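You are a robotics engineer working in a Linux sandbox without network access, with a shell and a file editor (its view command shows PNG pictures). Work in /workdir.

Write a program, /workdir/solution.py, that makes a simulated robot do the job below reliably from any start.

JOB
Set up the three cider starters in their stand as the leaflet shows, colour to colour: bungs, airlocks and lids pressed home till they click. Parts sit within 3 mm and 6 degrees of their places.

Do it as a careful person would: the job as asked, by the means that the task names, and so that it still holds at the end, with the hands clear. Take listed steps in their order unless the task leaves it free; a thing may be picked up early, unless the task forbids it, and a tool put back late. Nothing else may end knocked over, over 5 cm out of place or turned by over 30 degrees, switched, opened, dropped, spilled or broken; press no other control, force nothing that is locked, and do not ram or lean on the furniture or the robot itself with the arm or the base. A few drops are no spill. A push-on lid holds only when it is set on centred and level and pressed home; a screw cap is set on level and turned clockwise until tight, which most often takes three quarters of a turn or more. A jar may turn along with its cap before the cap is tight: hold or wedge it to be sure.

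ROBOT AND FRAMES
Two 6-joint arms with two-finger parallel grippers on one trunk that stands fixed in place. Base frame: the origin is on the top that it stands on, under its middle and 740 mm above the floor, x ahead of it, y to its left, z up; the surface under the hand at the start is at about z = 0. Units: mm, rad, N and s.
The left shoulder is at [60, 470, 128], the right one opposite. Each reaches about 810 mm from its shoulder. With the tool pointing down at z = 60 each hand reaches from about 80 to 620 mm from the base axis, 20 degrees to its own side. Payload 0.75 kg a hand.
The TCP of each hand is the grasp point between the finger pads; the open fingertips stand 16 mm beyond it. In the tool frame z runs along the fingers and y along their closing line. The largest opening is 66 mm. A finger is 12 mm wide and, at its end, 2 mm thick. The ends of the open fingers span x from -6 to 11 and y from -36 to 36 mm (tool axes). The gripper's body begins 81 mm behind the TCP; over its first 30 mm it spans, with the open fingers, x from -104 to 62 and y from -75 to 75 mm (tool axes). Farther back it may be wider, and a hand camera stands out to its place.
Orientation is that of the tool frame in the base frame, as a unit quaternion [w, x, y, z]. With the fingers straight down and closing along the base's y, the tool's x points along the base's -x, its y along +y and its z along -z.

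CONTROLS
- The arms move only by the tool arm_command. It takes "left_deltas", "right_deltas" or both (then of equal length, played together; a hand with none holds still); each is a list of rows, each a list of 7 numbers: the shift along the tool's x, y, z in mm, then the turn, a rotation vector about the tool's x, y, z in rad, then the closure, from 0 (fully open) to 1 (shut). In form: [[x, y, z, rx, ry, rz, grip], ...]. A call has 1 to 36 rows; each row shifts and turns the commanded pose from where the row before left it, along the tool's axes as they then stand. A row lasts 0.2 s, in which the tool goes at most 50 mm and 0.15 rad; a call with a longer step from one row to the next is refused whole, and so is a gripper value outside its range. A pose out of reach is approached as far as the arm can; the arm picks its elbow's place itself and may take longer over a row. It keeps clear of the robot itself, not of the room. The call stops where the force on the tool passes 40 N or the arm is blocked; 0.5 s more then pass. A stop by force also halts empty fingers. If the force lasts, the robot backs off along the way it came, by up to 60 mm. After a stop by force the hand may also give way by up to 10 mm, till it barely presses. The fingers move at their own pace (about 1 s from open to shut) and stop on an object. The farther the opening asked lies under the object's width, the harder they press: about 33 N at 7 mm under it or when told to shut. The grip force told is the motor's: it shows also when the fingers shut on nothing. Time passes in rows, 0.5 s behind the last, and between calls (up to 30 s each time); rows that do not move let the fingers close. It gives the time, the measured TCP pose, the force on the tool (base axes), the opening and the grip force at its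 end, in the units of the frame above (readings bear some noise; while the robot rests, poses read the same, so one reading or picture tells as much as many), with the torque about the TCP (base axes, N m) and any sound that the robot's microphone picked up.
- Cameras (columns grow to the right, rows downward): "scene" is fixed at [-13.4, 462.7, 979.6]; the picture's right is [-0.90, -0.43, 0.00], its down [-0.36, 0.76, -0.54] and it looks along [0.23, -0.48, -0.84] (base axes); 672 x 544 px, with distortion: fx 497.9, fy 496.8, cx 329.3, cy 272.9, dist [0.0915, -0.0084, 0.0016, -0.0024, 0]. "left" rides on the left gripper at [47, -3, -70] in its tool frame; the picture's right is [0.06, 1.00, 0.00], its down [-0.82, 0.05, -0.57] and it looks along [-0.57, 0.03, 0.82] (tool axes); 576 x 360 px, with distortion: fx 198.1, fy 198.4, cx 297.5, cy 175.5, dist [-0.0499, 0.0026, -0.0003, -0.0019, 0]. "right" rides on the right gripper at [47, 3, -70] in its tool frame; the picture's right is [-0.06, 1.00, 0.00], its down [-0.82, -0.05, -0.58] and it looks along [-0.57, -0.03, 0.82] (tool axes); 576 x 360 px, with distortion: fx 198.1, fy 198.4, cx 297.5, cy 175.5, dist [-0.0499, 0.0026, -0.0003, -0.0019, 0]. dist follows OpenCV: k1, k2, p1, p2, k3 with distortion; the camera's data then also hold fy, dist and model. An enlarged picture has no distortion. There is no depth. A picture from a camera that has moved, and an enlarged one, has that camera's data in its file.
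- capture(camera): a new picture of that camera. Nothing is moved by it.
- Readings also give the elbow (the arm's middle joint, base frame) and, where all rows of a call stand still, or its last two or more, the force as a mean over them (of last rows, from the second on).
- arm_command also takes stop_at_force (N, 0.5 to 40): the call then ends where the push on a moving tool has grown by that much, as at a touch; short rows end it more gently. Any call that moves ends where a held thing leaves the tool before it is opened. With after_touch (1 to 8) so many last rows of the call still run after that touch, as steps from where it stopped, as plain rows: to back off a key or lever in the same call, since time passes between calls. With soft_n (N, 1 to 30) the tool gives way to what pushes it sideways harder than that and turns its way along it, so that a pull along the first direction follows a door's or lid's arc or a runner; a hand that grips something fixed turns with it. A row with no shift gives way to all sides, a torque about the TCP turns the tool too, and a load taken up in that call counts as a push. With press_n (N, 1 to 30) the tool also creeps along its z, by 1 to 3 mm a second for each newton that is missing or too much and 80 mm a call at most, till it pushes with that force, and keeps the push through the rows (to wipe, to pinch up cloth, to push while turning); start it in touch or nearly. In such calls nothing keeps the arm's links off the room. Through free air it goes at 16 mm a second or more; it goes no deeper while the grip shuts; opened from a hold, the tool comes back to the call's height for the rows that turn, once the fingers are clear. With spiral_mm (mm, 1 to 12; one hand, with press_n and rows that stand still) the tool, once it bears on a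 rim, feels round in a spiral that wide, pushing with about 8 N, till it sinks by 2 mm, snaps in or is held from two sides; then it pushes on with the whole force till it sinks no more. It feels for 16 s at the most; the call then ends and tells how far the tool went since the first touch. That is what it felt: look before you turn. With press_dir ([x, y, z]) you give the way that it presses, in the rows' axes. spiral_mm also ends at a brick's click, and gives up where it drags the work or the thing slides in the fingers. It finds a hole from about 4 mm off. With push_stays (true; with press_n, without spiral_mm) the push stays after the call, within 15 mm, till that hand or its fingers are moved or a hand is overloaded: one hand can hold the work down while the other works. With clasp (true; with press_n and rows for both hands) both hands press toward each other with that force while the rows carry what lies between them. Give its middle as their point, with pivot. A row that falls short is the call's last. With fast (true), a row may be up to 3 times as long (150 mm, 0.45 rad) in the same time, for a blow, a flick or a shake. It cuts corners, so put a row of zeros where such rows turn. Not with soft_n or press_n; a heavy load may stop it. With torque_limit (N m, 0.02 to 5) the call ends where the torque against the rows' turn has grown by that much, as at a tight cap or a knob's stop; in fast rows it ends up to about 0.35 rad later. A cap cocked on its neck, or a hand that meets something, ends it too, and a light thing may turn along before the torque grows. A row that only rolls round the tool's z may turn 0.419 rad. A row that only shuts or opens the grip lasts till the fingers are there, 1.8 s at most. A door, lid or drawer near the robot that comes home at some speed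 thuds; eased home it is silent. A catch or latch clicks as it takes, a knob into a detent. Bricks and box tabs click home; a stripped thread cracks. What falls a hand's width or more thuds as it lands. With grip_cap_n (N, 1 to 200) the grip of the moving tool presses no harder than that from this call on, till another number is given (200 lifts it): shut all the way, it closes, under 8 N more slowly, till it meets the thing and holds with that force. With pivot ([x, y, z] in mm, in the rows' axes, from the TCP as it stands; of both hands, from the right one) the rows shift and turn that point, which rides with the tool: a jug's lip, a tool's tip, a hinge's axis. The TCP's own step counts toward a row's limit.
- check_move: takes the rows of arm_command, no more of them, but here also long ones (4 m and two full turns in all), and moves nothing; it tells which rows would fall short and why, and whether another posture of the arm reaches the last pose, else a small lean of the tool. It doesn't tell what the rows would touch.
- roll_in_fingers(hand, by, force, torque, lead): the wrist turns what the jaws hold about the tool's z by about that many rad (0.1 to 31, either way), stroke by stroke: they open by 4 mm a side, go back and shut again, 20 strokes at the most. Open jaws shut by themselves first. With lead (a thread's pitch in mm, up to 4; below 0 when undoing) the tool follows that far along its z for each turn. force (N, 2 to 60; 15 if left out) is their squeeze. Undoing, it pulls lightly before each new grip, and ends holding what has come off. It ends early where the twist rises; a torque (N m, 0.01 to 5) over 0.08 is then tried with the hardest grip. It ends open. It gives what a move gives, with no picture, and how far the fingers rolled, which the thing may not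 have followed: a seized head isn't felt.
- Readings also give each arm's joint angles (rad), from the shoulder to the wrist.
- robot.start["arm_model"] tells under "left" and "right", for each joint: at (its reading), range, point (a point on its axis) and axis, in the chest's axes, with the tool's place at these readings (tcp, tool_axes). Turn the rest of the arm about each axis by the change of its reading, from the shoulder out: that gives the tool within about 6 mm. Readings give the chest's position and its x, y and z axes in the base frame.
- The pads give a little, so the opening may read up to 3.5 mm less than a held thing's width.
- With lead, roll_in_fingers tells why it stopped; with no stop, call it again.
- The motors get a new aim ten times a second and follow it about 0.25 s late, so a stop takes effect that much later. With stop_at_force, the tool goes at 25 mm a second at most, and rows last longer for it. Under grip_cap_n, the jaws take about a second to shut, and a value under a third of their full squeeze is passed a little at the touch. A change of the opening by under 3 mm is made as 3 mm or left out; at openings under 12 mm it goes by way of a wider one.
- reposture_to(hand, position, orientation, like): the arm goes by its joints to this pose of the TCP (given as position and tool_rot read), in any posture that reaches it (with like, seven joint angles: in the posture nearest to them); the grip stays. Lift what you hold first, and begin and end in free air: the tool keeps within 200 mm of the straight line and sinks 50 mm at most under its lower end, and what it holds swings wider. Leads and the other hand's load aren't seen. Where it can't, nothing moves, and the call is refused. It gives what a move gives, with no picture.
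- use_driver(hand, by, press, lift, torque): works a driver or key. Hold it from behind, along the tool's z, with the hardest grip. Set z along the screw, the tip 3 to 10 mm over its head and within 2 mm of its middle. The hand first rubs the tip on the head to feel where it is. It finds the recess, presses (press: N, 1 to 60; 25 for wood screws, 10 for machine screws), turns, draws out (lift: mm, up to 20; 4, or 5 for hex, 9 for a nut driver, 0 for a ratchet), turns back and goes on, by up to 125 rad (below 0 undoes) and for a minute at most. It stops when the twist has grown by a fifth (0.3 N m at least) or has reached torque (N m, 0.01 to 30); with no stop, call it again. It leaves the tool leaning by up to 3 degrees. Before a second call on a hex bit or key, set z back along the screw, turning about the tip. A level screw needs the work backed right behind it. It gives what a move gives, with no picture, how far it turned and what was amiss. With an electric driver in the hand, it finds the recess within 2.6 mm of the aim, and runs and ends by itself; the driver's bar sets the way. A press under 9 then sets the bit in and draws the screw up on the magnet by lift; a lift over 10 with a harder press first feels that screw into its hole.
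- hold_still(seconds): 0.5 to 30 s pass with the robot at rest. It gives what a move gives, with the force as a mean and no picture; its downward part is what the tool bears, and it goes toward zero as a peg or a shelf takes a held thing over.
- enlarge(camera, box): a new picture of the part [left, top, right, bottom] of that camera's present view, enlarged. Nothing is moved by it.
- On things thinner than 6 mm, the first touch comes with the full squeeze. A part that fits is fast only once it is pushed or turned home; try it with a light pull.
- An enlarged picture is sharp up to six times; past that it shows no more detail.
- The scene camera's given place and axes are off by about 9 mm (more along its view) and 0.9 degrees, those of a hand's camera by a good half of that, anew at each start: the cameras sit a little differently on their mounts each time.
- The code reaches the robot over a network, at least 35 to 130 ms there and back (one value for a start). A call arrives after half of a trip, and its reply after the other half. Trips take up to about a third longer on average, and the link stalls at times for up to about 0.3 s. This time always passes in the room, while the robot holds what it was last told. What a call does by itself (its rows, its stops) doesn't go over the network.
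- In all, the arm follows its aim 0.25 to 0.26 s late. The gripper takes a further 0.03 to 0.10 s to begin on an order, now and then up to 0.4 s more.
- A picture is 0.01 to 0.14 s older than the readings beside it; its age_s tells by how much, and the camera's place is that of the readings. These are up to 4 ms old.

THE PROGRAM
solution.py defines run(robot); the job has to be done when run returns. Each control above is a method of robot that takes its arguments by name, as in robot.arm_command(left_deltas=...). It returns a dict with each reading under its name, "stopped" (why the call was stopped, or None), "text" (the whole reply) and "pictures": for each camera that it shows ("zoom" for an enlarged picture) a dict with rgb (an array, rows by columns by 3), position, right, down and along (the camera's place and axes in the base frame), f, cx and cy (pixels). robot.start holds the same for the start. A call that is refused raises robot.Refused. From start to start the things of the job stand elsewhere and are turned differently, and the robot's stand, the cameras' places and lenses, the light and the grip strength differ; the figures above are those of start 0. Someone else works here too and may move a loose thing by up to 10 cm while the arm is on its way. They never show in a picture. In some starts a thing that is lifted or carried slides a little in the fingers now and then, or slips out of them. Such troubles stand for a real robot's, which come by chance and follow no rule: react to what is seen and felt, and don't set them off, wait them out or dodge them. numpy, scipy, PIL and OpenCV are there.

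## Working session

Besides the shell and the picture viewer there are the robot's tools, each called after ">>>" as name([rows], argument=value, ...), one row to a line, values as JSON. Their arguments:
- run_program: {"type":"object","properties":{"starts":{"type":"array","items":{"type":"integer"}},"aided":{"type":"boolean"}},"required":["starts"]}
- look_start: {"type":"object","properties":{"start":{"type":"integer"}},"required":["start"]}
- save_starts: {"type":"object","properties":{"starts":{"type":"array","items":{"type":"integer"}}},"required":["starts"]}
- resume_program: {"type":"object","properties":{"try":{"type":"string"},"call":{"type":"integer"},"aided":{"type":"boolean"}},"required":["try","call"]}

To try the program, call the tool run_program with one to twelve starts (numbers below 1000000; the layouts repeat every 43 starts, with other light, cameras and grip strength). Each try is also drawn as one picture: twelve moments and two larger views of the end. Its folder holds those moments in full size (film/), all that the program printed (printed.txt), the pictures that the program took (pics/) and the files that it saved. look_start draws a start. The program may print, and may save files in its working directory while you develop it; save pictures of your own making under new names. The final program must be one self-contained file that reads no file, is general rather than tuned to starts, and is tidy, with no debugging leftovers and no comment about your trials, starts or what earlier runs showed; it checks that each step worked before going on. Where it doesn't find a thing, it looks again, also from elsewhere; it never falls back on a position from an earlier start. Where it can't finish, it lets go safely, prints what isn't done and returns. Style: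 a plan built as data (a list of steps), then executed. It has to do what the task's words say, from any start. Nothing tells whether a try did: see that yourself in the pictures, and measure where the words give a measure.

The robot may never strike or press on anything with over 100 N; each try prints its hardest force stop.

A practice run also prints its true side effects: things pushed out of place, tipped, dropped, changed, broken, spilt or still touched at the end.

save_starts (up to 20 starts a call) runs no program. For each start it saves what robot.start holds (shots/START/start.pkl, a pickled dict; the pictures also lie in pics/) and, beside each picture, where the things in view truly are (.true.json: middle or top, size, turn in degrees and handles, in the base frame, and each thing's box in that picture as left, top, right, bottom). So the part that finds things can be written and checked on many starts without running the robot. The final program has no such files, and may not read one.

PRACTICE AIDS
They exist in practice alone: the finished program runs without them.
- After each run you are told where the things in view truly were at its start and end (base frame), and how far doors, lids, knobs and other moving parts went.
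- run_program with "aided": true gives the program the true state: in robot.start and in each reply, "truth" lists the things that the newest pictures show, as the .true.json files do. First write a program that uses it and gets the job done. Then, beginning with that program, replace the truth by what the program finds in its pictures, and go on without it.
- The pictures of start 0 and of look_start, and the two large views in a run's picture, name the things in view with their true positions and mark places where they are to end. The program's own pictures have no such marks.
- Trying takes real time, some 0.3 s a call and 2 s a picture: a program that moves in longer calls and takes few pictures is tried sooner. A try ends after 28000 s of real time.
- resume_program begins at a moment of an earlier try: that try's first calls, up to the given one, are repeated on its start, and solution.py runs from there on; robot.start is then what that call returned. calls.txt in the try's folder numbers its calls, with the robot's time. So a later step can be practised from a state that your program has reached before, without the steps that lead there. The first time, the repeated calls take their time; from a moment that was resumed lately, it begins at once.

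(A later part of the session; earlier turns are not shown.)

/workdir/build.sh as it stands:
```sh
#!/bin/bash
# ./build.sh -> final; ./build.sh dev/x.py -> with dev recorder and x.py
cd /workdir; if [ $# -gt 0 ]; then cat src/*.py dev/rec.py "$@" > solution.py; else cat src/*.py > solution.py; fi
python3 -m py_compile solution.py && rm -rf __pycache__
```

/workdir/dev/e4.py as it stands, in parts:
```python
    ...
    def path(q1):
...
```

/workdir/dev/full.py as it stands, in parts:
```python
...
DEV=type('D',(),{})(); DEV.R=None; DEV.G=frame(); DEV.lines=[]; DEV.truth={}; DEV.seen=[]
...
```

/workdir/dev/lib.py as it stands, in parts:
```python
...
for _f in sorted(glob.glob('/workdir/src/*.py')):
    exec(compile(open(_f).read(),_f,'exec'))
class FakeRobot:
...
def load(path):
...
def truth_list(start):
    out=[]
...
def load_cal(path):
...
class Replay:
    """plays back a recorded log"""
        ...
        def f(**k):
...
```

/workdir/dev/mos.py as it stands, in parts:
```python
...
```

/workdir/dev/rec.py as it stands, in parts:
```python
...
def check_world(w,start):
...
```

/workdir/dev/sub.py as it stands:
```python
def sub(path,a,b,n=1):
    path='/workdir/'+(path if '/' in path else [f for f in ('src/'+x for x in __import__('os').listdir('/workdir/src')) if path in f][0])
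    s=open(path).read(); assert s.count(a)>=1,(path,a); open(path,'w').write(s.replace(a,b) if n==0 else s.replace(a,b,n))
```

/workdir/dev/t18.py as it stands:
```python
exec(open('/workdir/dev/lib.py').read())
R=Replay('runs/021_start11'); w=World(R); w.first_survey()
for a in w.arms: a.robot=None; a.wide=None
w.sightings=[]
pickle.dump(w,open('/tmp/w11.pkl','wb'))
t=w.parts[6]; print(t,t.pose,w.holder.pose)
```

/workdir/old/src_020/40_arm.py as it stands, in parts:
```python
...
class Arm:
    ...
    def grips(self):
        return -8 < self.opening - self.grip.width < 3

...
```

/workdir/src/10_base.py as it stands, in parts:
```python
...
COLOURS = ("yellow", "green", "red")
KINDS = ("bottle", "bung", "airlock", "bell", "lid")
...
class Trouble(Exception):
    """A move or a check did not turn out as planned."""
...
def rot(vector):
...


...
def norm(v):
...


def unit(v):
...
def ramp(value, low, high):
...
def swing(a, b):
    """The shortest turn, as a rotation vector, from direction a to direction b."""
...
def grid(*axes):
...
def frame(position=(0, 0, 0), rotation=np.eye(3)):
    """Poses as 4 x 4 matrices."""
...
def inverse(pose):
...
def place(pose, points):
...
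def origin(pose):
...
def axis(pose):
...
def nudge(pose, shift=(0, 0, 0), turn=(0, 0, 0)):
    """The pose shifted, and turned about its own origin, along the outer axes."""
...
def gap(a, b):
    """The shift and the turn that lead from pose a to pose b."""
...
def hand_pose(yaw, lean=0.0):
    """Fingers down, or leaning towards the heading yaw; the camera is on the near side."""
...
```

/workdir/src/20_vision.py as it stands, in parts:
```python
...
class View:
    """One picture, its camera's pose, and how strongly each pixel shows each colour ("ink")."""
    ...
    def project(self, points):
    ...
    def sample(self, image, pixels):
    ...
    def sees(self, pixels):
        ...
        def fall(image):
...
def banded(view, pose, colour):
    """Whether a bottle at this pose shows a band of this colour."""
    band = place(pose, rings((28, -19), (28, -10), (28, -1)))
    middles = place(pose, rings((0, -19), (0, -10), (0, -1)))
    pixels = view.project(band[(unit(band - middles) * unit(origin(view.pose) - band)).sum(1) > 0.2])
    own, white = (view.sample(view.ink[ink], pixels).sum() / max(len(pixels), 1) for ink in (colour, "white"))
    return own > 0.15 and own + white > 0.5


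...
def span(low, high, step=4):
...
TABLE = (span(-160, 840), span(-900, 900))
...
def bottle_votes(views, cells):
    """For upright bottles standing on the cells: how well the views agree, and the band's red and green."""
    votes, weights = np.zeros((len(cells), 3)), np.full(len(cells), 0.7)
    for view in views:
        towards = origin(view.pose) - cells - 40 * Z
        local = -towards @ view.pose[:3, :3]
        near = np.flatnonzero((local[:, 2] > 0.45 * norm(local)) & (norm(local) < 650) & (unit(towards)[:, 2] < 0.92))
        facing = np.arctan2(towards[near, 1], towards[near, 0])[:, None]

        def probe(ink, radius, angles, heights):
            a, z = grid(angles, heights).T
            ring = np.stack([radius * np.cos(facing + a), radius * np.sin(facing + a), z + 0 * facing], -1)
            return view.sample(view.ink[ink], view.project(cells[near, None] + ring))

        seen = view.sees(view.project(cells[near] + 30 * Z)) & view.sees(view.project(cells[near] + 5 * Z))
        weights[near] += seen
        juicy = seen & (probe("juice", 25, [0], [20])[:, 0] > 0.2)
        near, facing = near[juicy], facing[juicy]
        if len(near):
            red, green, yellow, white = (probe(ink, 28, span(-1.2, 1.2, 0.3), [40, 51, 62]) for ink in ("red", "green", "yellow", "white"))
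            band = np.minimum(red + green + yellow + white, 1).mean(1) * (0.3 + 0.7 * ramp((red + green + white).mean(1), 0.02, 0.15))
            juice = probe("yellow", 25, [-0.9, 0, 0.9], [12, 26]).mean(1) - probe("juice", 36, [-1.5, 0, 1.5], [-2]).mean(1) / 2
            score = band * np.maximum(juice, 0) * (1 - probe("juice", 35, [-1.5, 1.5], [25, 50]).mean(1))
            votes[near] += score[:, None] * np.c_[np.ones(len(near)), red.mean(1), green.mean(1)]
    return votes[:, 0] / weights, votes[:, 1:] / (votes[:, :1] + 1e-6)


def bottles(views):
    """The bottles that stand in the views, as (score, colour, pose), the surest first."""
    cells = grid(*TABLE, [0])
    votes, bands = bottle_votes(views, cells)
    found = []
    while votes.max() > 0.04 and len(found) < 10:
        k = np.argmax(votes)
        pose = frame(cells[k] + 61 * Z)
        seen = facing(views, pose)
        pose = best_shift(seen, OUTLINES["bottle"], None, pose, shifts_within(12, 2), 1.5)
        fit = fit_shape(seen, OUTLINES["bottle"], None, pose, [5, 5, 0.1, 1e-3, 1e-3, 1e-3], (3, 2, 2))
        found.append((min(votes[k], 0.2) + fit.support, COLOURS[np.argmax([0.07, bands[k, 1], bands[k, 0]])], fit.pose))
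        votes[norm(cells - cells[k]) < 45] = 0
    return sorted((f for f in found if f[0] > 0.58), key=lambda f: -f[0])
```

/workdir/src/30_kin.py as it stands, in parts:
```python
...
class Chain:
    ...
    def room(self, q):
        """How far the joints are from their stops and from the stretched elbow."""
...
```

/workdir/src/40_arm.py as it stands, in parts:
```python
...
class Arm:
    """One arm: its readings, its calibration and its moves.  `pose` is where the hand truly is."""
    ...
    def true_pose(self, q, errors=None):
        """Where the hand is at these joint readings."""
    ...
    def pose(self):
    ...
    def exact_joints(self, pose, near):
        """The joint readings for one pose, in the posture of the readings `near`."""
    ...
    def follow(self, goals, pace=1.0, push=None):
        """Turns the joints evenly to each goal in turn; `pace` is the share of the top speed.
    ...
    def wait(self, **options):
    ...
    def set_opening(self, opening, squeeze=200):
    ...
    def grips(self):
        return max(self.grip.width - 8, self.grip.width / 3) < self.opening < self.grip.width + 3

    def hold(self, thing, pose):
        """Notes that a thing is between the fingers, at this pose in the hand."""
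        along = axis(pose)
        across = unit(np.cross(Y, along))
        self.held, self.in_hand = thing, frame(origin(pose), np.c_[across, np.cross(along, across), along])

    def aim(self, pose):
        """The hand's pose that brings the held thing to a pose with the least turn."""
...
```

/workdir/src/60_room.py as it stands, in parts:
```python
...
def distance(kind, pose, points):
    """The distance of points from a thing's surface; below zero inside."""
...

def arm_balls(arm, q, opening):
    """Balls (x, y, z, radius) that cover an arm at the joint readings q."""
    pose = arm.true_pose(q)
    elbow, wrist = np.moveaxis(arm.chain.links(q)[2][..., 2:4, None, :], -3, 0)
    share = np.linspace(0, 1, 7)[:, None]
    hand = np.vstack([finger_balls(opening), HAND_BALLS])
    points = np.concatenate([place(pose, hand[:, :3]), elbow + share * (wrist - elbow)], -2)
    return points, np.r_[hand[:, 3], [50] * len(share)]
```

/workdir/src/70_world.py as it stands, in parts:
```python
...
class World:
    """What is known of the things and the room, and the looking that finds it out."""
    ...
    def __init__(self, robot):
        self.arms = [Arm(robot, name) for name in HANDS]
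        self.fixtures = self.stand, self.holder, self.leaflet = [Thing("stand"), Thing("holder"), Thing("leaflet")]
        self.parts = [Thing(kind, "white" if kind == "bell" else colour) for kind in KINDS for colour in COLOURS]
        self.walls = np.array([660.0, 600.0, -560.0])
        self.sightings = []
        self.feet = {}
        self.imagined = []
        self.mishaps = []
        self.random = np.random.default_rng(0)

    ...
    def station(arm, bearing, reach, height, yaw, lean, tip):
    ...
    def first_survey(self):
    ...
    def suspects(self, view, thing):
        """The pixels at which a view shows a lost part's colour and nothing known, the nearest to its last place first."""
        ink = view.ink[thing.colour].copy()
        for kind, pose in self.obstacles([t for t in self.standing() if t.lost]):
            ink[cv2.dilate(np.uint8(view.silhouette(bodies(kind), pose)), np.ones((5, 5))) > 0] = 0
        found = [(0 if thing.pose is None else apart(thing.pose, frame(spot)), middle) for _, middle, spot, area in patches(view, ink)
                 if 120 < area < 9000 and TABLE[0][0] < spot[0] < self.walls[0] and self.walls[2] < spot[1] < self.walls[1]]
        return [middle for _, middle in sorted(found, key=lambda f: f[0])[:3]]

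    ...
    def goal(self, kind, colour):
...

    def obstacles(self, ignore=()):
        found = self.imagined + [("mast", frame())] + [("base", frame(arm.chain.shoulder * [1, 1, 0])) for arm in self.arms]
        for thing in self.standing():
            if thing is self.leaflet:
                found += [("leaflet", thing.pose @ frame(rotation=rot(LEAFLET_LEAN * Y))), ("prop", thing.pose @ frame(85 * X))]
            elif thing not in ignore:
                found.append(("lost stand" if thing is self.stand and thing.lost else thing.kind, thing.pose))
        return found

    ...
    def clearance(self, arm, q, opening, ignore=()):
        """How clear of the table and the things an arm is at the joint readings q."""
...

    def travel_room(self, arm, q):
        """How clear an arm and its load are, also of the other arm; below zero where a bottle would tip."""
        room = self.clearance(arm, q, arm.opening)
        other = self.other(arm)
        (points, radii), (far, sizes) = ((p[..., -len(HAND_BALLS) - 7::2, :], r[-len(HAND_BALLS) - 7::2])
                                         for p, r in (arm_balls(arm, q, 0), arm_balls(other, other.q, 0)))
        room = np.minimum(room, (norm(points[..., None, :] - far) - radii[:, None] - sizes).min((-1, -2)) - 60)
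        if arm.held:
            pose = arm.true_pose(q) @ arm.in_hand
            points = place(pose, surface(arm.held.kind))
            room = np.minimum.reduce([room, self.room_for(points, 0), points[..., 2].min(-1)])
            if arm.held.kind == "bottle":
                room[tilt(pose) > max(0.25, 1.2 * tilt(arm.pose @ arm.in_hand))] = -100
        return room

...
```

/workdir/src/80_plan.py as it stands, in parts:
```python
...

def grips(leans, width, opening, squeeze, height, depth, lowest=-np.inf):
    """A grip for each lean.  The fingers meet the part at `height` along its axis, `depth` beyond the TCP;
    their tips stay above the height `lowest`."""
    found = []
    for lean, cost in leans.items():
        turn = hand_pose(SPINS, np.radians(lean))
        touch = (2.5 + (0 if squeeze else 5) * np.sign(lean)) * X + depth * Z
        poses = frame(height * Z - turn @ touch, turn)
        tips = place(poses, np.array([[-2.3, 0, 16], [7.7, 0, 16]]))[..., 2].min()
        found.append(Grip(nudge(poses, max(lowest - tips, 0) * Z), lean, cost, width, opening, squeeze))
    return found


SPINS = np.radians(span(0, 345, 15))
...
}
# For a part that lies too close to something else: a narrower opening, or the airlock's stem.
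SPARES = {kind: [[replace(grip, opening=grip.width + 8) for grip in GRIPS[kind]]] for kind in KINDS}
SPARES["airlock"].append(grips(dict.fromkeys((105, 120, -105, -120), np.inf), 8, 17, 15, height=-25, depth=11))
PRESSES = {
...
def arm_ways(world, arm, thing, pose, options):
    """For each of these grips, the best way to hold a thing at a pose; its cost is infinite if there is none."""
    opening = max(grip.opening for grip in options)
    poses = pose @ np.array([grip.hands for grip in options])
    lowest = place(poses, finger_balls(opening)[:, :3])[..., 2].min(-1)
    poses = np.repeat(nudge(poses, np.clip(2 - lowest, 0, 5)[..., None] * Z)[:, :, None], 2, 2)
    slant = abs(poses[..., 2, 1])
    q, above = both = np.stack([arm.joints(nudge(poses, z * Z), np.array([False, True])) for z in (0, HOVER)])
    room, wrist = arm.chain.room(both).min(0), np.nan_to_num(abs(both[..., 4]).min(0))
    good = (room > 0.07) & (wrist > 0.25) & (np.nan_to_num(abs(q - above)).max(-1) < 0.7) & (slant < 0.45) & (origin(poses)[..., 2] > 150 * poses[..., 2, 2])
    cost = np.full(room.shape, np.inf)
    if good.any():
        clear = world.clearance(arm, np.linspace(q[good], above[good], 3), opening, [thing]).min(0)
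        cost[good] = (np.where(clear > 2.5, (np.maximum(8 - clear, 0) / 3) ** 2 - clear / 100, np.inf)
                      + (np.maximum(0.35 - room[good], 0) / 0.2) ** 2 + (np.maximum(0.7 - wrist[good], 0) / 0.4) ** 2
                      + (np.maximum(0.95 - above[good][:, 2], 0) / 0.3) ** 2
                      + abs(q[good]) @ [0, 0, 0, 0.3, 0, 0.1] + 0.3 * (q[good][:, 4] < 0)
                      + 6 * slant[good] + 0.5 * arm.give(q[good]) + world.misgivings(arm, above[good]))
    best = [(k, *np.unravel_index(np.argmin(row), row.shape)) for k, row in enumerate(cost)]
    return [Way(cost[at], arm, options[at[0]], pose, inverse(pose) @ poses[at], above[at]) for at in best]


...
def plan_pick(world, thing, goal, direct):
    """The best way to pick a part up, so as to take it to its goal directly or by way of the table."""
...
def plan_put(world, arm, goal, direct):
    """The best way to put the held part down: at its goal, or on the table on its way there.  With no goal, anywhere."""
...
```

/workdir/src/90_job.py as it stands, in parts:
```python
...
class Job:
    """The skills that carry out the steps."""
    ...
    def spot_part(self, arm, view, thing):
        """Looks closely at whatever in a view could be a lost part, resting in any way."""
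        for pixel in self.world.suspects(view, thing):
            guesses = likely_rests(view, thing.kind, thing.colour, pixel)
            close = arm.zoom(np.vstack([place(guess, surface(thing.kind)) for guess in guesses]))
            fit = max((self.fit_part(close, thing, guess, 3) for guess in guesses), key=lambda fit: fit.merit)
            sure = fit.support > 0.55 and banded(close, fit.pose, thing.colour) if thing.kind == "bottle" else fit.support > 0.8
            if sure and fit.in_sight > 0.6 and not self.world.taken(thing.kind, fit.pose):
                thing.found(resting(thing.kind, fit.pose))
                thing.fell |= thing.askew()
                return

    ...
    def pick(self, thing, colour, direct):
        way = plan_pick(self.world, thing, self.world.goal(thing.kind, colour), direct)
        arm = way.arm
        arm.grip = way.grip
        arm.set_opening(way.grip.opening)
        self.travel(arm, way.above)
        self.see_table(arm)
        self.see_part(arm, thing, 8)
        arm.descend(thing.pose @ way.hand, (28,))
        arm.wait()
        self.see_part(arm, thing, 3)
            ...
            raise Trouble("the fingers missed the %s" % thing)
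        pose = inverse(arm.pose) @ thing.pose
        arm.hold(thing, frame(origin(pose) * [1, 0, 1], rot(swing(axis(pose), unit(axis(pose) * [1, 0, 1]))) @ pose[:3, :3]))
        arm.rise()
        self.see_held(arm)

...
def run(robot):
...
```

View /tmp/m.png

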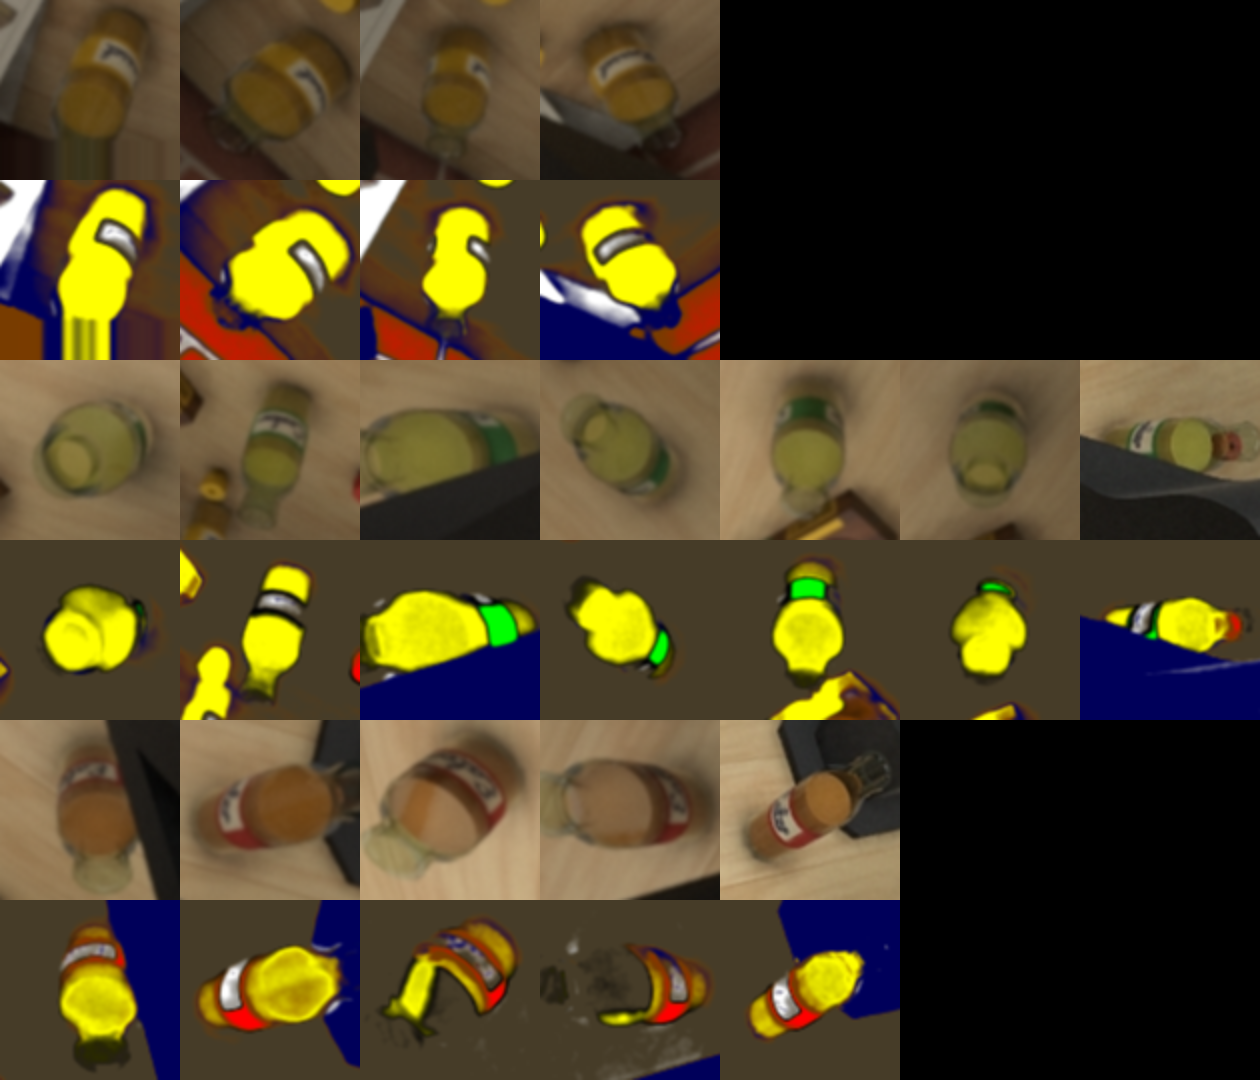

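```bash
cd /workdir && export OMP_NUM_THREADS=1 OPENBLAS_NUM_THREADS=1 && mkdir -p cache && cat > dev/mkcache.py <<'EOF'
exec(open('/workdir/dev/lib.py').read())
import os,io,contextlib
def one(run):
    name='/workdir/cache/'+run.split('/')[-1]+'.pkl'
    if os.path.exists(name): return
    if '010_' in run:
        r,arms,V,G=load_cal(run); D=pickle.load(open(run+'/log.pkl','rb')); pics=[e['pic'] for e in D['log']]; T=truth_list(r.start)
        keep=[k for k,v in enumerate(V) if not v.enlarged]; V=[V[k] for k in keep]; pics=[pics[k] for k in keep]
    else:
        R=Replay(run); w=World(R); got=[]; fw=w.find_walls
        w.find_walls=lambda views:(got.extend(views),fw(views)); w.first_survey(); V=got
        pics=[list(e['reply']['pictures'].values())[0] for e in R.log[:R.i] if e['name']=='capture']
        TT=dict(truth=list({(x['name'],tuple(x['centre'])):x for e in R.log[:R.i] for x in e['reply'].get('truth') or []}.values())); T=truth_list(TT)
        with contextlib.redirect_stdout(io.StringIO()): G=check_world(w,TT)
    pickle.dump(dict(pics=pics,poses=[v.pose for v in V],G=G,T=T),open(name,'wb'))
if __name__=='__main__':
    from multiprocessing import Pool
    with Pool(2) as p: p.map(one,sorted(sum((glob.glob('/workdir/runs/%s'%a) for a in sys.argv[1:]),[])),1)
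EOF
cat >> dev/lib.py <<'EOF'
def cached(path):
    C=pickle.load(open(path,'rb')); V=[View(p) for p in C['pics']]
    for v,p in zip(V,C['poses']): v.pose=p
    return V,[(k,c,place(inverse(C['G']),np.array([t['centre']],float))[0],t) for k,c,t in C['T']]
EOF
timeout 575 python3 dev/mkcache.py "020_start*" "021_start*"; ls cache | wc -l
```

```text
24
```

```bash
cd /workdir && export OMP_NUM_THREADS=1 OPENBLAS_NUM_THREADS=1 && timeout 300 python3 dev/mkcache.py "010_start*"; ls cache | wc -l
cat > dev/t22.py <<'EOF'
exec(open('/workdir/dev/lib.py').read())
def bottle_votes(views, cells):
    """For upright bottles standing on the cells: how well the views agree, and the band's red and green."""
    votes, weights = np.zeros((len(cells), 3)), np.full(len(cells), 0.7)
    for view in views:
        towards = origin(view.pose) - cells - 50 * Z
        local = -towards @ view.pose[:3, :3]
        near = np.flatnonzero((local[:, 2] > 0.45 * norm(local)) & (norm(local) < 650) & (unit(towards)[:, 2] < STEEPEST))
        facing = np.arctan2(towards[near, 1], towards[near, 0])[:, None]

        def probe(ink, radius, angles, heights):
            a, z = grid(angles, heights).T
            ring = np.stack([radius * np.cos(facing + a), radius * np.sin(facing + a), z + 0 * facing], -1)
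            return view.sample(view.ink[ink], view.project(cells[near, None] + ring))

        seen = view.sees(view.project(cells[near] + 76 * Z)) & view.sees(view.project(cells[near] + 20 * Z))
        weights[near] += seen
        juicy = seen & (probe("juice", 18, [0, 2, 4], [76]).max(1) > 0.2)
        near, facing = near[juicy], facing[juicy]
        if len(near):
            red, green, yellow, white = (probe(ink, 28, span(-1.2, 1.2, 0.3), [42, 51, 60]) for ink in ("red", "green", "yellow", "white"))
            band = np.minimum(red + green + yellow + white, 1).mean(1) * (0.3 + 0.7 * ramp((red + green + white).mean(1), 0.02, 0.15))
            top = probe("yellow", 20, span(0, 6, 0.8), [76]).mean(1)
            foot = probe("juice", 25, [-0.9, 0, 0.9], [12, 26]).mean(1) - probe("juice", 36, [-1.5, 0, 1.5], [-2]).mean(1) / 2
            score = band * top * (FOOT + (1 - FOOT) * foot).clip(0) * (1 - probe("juice", 35, [-1.5, 1.5], [25, 50, 75]).mean(1)) ** 2
            votes[near] += score[:, None] * np.c_[np.ones(len(near)), red.mean(1), green.mean(1)]
    return votes[:, 0] / weights, votes[:, 1:] / (votes[:, :1] + 1e-6)
def one(path):
    global STEEPEST,FOOT
    V,T=cached(path); cells=grid(*TABLE,[0]); out=[]
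    B=[(c,p) for k,c,p,t in T if k=='bottle']
    for STEEPEST,FOOT in eval(sys.argv[1]):
        votes,bands=bottle_votes(V,cells); far=np.ones(len(cells),bool); tr=[]
        for c,p in B:
            d=norm((cells-p)[:,:2]); far&=d>45; k=np.argmax(votes*(d<14)); tr.append((c,votes[k],*bands[k]))
        k=np.argmax(votes*far); kk,cc,p,t=min(T,key=lambda t:norm((t[2]-cells[k])[:2]))
        out.append((tr,votes[k],'%s %s %d'%(cc,kk,norm((p-cells[k])[:2]))))
    return path[15:-4],out
if __name__=='__main__':
    from multiprocessing import Pool
    with Pool(2) as p: R=p.map(one,sorted(glob.glob('/workdir/cache/*.pkl')),1)
    for k,var in enumerate(eval(sys.argv[1])):
        print(var)
        for c in COLOURS:
            a=np.array([t[1:] for n,o in R for t in o[k][0] if t[0]==c]); print(' ',c,'votes',np.sort(a[:,0])[[0,1,2,3,len(a)//2]].round(2),'red',a[:,1].min().round(2),a[:,1].max().round(2),'green',a[:,2].min().round(2),a[:,2].max().round(2))
        print('  false',[(round(float(o[k][1]),2),o[k][2],n) for n,o in sorted(R,key=lambda r:-r[1][k][1])[:6]])
EOF
timeout 270 python3 dev/t22.py "[(.92,0),(.92,.5),(.88,.5),(.88,1)]"
```

```text
36
(0.92, 0)
  yellow votes [0.07 0.12 0.13 0.14 0.25] red 0.0 0.0 green 0.0 0.0
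  green votes [0.05 0.1  0.11 0.11 0.2 ] red 0.0 0.0 green 0.06 0.38
  red votes [0.03 0.08 0.08 0.08 0.14] red 0.05 0.41 green 0.0 0.0
  false [(0.09, 'red airlock 13', '010_start0'), (0.07, 'red airlock 10', '020_start0'), (0.05, 'yellow bottle 49', '010_start2'), (0.04, 'green bottle 46', '021_start18'), (0.04, 'green airlock 462', '020_start10'), (0.04, 'yellow bottle 45', '010_start11')]
(0.92, 0.5)
  yellow votes [0.11 0.16 0.17 0.17 0.28] red 0.0 0.0 green 0.0 0.0
  green votes [0.1  0.15 0.16 0.16 0.24] red 0.0 0.01 green 0.12 0.38
  red votes [0.06 0.11 0.12 0.12 0.18] red 0.06 0.41 green 0.0 0.0
  false [(0.11, 'red airlock 5', '010_start0'), (0.11, 'green airlock 462', '020_start10'), (0.09, 'yellow airlock 91', '010_start8'), (0.08, 'green lid 332', '021_start2'), (0.08, 'red airlock 10', '020_start0'), (0.08, 'white bell 220', '021_start16')]
(0.88, 0.5)
  yellow votes [0.13 0.18 0.18 0.18 0.3 ] red 0.0 0.0 green 0.0 0.0
  green votes [0.   0.15 0.16 0.17 0.24] red 0.0 0.02 green 0.0 0.38
  red votes [0.06 0.12 0.12 0.13 0.18] red 0.06 0.41 green 0.0 0.0
  false [(0.11, 'red airlock 5', '010_start0'), (0.11, 'green airlock 462', '020_start10'), (0.09, 'yellow airlock 91', '010_start8'), (0.08, 'green lid 332', '021_start2'), (0.08, 'red airlock 10', '020_start0'), (0.08, 'white bell 220', '021_start16')]
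(0.88, 1)
  yellow votes [0.17 0.21 0.21 0.21 0.35] red 0.0 0.0 green 0.0 0.0
  green votes [0.   0.2  0.21 0.21 0.27] red 0.0 0.02 green 0.0 0.37
  red votes [0.09 0.14 0.16 0.16 0.22] red 0.06 0.41 green 0.0 0.0
  false [(0.18, 'yellow airlock 91', '010_start8'), (0.17, 'green airlock 462', '020_start10'), (0.14, 'green lid 332', '021_start2'), (0.14, 'white bell 220', '021_start16'), (0.13, 'red airlock 5', '010_start0'), (0.13, 'yellow bottle 48', '021_start15')]
```

```bash
cd /workdir && export OMP_NUM_THREADS=1 OPENBLAS_NUM_THREADS=1 && cat > /tmp/e3.py <<'EOF'
exec(open('/workdir/dev/sub.py').read())
s=open('/workdir/dev/t22.py').read(); new=s[s.index('def bottle_votes'):s.index('def one')].replace('STEEPEST','0.92').replace('(FOOT + (1 - FOOT) * foot).clip(0)','(0.4 + 0.6 * foot)')
v=open('/workdir/src/20_vision.py').read(); old=v[v.index('def bottle_votes'):v.index('def bottles')]
sub('vision',old,new.rstrip()+'\n\n\n')
sub('vision','np.argmax([0.07, bands','np.argmax([0.025, bands')
sub('vision','found.append((min(votes[k], 0.2) + fit.support,','found.append((2 * min(votes[k], 0.2) + fit.support,')
sub('vision','if f[0] > 0.58','if f[0] > 0.7')
EOF
python3 /tmp/e3.py; cat > dev/t23.py <<'EOF'
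exec(open('/workdir/dev/lib.py').read().replace("exec(compile(open(_f).read(),_f,'exec'))","exec(compile(open(_f).read().replace('if f[0] > 0.7)','if f[0] > 0)'),_f,'exec'))"))
def one(path):
    V,T=cached(path); ok=[]; bad=[]
    for s,c,p in bottles(V):
        d,k,cc=min((norm((origin(p)-x)[:2]),k,cc) for k,cc,x,t in T)
        if k=='bottle' and d<12: ok.append('%s%.2f(%.0f)'%('' if cc==c else 'WRONG',s,d))
        else: bad.append((round(float(s),2),c,k,round(d)))
    return path[15:-4],ok,bad[:1]
if __name__=='__main__':
    from multiprocessing import Pool
    with Pool(2) as p:
        for r in p.imap(one,sorted(glob.glob('/workdir/cache/*.pkl'))): print(r[0],*r[1],*r[2])
EOF
python3 dev/t23.py
```

```text
010_start0 1.09(1) 1.01(1) 0.98(1) (0.69, 'red', 'airlock', 11)
010_start1 1.01(1) 0.99(1) 0.84(0)
010_start10 1.17(1) 1.09(1) 1.02(2) (0.44, 'red', 'airlock', 14)
010_start11 1.07(1) 1.05(3) 1.00(3) (0.41, 'yellow', 'bottle', 149)
010_start2 1.04(0) 1.02(1) 1.01(1) (0.5, 'yellow', 'bottle', 51)
010_start3 1.04(2) 1.03(2) 0.86(2)
010_start4 1.08(1) 1.06(0) 1.03(1)
010_start5 1.07(1) 0.98(2) 0.93(1)
010_start6 1.09(1) 1.09(1) 0.79(1) (0.65, 'green', 'bottle', 65)
010_start7 1.00(1) 0.96(1) 0.91(1)
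010_start8 1.03(1) 1.02(2) 0.84(1) (0.44, 'yellow', 'airlock', 93)
010_start9 1.10(1) 1.02(1) 0.98(1) (0.48, 'yellow', 'bottle', 120)
020_start0 1.06(1) 1.04(1) 0.92(1) (0.57, 'red', 'airlock', 4)
020_start1 1.06(0) 1.01(0) 0.94(1) (0.5, 'yellow', 'stand', 409)
020_start10 1.15(0) 1.05(1) 0.93(0) (0.45, 'yellow', 'airlock', 462)
020_start11 1.04(0) 1.04(1) 0.95(1) (0.55, 'yellow', 'bottle', 342)
020_start12 1.06(1) 1.05(0) 0.91(1)
020_start13 1.01(1) 1.00(0) 0.98(0)
020_start4 1.17(0) 1.04(1) 0.86(1) (0.43, 'yellow', 'bottle', 26)
020_start5 1.08(1) 1.03(1) 0.95(1) (0.55, 'green', 'airlock', 10)
020_start6 1.08(1) 1.01(1) 0.97(1)
020_start7 1.12(0) 1.03(0) 0.90(1) (0.54, 'yellow', 'bell', 322)
020_start8 1.06(1) 1.06(1) 1.01(0) (0.35, 'yellow', 'airlock', 335)
020_start9 1.11(1) 0.98(1) 0.96(1) (0.59, 'yellow', 'bottle', 329)
021_start11 1.07(2) 1.06(0) 0.93(0) (0.54, 'yellow', 'bottle', 344)
021_start12 1.06(1) 1.04(0) 0.88(1)
021_start14 1.11(0) 0.98(0) 0.86(1) (0.41, 'red', 'bung', 162)
021_start15 1.17(2) 0.95(1) 0.88(1) (0.48, 'yellow', 'bottle', 47)
021_start16 1.08(1) 1.07(1) 1.01(1) (0.44, 'green', 'bell', 234)
021_start17 1.08(0) 1.04(0) 0.88(1)
021_start18 1.11(0) 1.03(0) 0.97(0)
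021_start19 1.06(1) 1.04(1) 0.73(0) (0.54, 'yellow', 'stand', 388)
021_start2 1.01(0) 0.99(1) 0.95(1) (0.55, 'yellow', 'lid', 332)
021_start3 1.09(1) 0.99(1) 0.98(2)
021_start6 1.07(1) 1.00(1) 0.99(1)
021_start8 1.08(1) 1.07(1) 1.01(0) (0.44, 'yellow', 'airlock', 329)
```

```bash
cd /workdir && cat > /tmp/e4.py <<'EOF'
exec(open('/workdir/dev/sub.py').read())
sub('plan','''def grips(leans, width, opening, squeeze, height, depth, lowest=-np.inf):''','''def grips(leans, width, opening, squeeze, height, depth, lowest=-np.inf, roll=0):''')
sub('plan','turn = hand_pose(SPINS, np.radians(lean))','turn = hand_pose(SPINS, np.radians(lean)) @ rot(roll * Z)')
sub('plan','''# For a part that lies too close to something else: a narrower opening, or the airlock's stem.''','''# For a part that lies too close to something else: a narrower opening, or the airlock's cup by its ends.''')
sub('plan','''grips(dict.fromkeys((105, 120, -105, -120), np.inf), 8, 17, 15, height=-25, depth=11))''','''grips({90: np.inf, -90: np.inf}, 46, 60, 12, height=10, depth=24, roll=np.pi / 2))''')
sub('plan','''                      + 6 * slant[good]''','''                      + 4 * ramp(-world.body_room(arm, q[good], opening), -14, 0)
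                      + 6 * slant[good]''')
sub('arm','return max(self.grip.width - 8, self.grip.width / 3) < self.opening < self.grip.width + 3','return -8 < self.opening - self.grip.width < 3')
sub('arm','across = unit(np.cross(Y, along))','across = unit(np.cross(Y + X / 1000, along))')
sub('job','''        pose = inverse(arm.pose) @ thing.pose
        arm.hold(thing, frame(origin(pose) * [1, 0, 1], rot(swing(axis(pose), unit(axis(pose) * [1, 0, 1]))) @ pose[:3, :3]))
''','''        planned = inverse(way.hand)
        arm.hold(thing, nudge(planned, gap(planned, inverse(arm.pose) @ thing.pose)[:3] * [1, 0, 1]))
''')
sub('room','''def arm_balls(arm, q, opening):''','''def arm_balls(arm, q, opening, errors=None):''')
sub('room','pose = arm.true_pose(q)\n','pose = arm.true_pose(q, errors)\n')
sub('world','''    def obstacles(self, ignore=()):
        found = self.imagined + [("mast", frame())] + [("base", frame(arm.chain.shoulder * [1, 1, 0])) for arm in self.arms]
''','''    def obstacles(self, ignore=()):
        found = self.imagined + self.body
''')
sub('world','''        self.walls = np.array([660.0''','''        self.body = [("mast", frame())] + [("base", frame(arm.chain.shoulder * [1, 1, 0])) for arm in self.arms]
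        self.walls = np.array([660.0''')
sub('world','''    def travel_room(self''','''    def body_room(self, arm, q, opening):
        """How clear of the robot's own body an arm is by its uncalibrated readings, which the robot goes by."""
        points, radii = arm_balls(arm, q, opening, 0 * arm.errors)
        return np.min([(distance(kind, pose, points) - radii).min(-1) for kind, pose in self.body], 0)

    def travel_room(self''')
# bottle search
sub('world','ink = view.ink[thing.colour].copy()','ink = view.ink["juice" if thing.kind == "bottle" else thing.colour].copy()')
sub('vision','''    """Whether a bottle at this pose shows a band of this colour."""''','''    """Whether a bottle at this pose shows a band of this colour; None if it is seen too much from its top to tell."""
    if abs(unit(origin(view.pose) - origin(pose)) @ axis(pose)) > 0.85:
        return None''')
sub('job','''            sure = fit.support > 0.55 and banded(close, fit.pose, thing.colour) if thing.kind == "bottle" else fit.support > 0.8
''','''            sure = fit.support > 0.8
            if thing.kind == "bottle":
                band, alone = banded(close, fit.pose, thing.colour), sum(t.lost and t.kind == "bottle" for t in self.world.parts) == 1
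                sure = fit.support > 0.55 and (alone if band is None else band)
''')
EOF
python3 /tmp/e4.py; ./build.sh; export OMP_NUM_THREADS=1 OPENBLAS_NUM_THREADS=1; python3 dev/t18.py >/dev/null; cat > dev/t19.py <<'EOF'
exec(open('/workdir/dev/lib.py').read())
w=pickle.load(open('/tmp/w11.pkl','rb')); t=w.parts[6]
for a in w.arms: a.q=w.station(a,*w.PARK)
way=plan_pick(w,t,w.goal('airlock','yellow'),True); print(way.cost,way.grip.lean,way.grip.width,(t.pose@way.hand).round(2),way.above)
a=way.arm; a.grip=way.grip; a.q=way.above; a.hold(t,inverse(way.hand)); print(a.in_hand.round(2))
p=plan_put(w,a,w.goal('airlock','yellow'),True); print(p.cost,(p.pose@p.hand).round(2),a.aim(p.pose).round(2))
EOF
python3 dev/t19.py; cat dev/t14.py | head -40
```

```text
0.7307197586532177 -90 46 [[  -1.     -0.05   -0.    483.45]
 [  -0.05    1.     -0.   -167.97]
 [   0.      0.     -1.     41.  ]
 [   0.      0.      0.      1.  ]] [ 0.65  0.62  1.09 -0.08  1.42  0.59]
[[-0.   1.   0.   2.5]
 [ 0.   0.  -1.  10. ]
 [-1.  -0.  -0.  24. ]
 [ 0.   0.   0.   1. ]]
5.264654904669148 [[ -0.87  -0.5    0.   207.17]
 [ -0.5    0.87   0.    32.59]
 [ -0.    -0.    -1.    41.  ]
 [  0.     0.     0.     1.  ]] [[ -0.87  -0.5    0.   207.15]
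 [ -0.5    0.87   0.    32.58]
 [ -0.    -0.    -1.    41.  ]
 [  0.     0.     0.     1.  ]]
exec(open('/workdir/dev/lib.py').read())
for run in sys.argv[1:]:
    D=loadlog('runs/'+run); L=D['log']; G=D['G']; W={'bell':[],'lid':[],'airlock':[]}; n=bad=0; tt=0
    for i,e in enumerate(L):
        if e['name']=='enlarge' and e.get('fits') and e['tag'].startswith('top') and e['tag'].split()[-1] in W:
            f=e['fits'][0]; v=View(list(e['reply']['pictures'].values())[0],f['light']); v.pose=f['pose']
            v.ink['blocked']=np.unpackbits(f['blocked'])[:v.rgb[...,0].size].reshape(v.rgb.shape[:2])*np.uint8(255)
            w=bell_showing(v,f['fit']); W[e['tag'].split()[-1]].append('-' if w is None else '%.2f'%w)
        if e['name']=='capture' and i+1<len(L) and L[i+1].get('fits') and L[i+1]['tag'].startswith('part'):
            v=View(list(e['reply']['pictures'].values())[0]); v.pose=L[i+1]['fits'][0]['pose']; T=truth_list(e['reply']); t0=time.time()
            for s,k,c,fit in small_parts(v):
                if s>0.75:
                    n+=1; p=origin(G@fit.pose); d=min([norm(p[:2]-t['centre'][:2]) for kk,cc,t in T if (kk,cc)==(k,c)],default=999)
                    if d>5: bad+=1; print('  ',run,i+1,k,c,round(s,2),p.round(),round(d))
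            tt=max(tt,time.time()-t0)
    print(run,'finds',n,'bad',bad,'max time %.1f'%tt); [print('  ',k,*x) for k,x in W.items()]
```

```bash
cd /workdir
cat > dev/fall.py <<'EOF'

# ---- dev: the first part of each kind is dropped just after it is lifted
DEV.dropped=set(); DEV.inject=None; DEV.limit=22; DEV.tmax=3000
_pick0=Job.pick
def _pick(s,t,c,d):
    DEV.inject=s.world if d and t.kind not in DEV.dropped and t.kind in DEV.kinds else None
    try: _pick0(s,t,c,d)
    finally: DEV.inject=None
Job.pick=_pick; DEV.kinds=KINDS
_rise0=Arm.rise
def _rise(a):
    _rise0(a); w=DEV.inject
    if w and a.held:
        DEV.inject=None; DEV.dropped.add(a.held.kind); rng=np.random.default_rng(int(a.q.sum()*1e6)%2**31)
        for _ in range(20):
            turn=rng.uniform(-.6,.6)*a.pose[:3,1]; p1=nudge(a.pose,0*X,turn); p2=nudge(p1,rng.choice([-30,30])*unit(a.pose[:3,0]*[1,1,0]))
            q=np.array([a.exact_joints(p,a.q) for p in (p1,p2)])
            if a.chain.room(q).min()>.1 and w.clearance(a,q,66).min()>12:
                a.follow(q[:1],.7); a.closure=max(0,1-(a.grip.width+14)/66); a.follow(q[1:],1.); break
        else: a.set_opening(min(66,a.grip.width+14))
        a.wait(); a.wait(); a.set_opening(0)
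        raise Trouble('injected drop of the %s'%a.held)
Arm.rise=_rise
EOF
./build.sh dev/full.py dev/fall.py && mkdir -p old/src_022 && cp src/*.py old/src_022/
```

```text
(no output)
```

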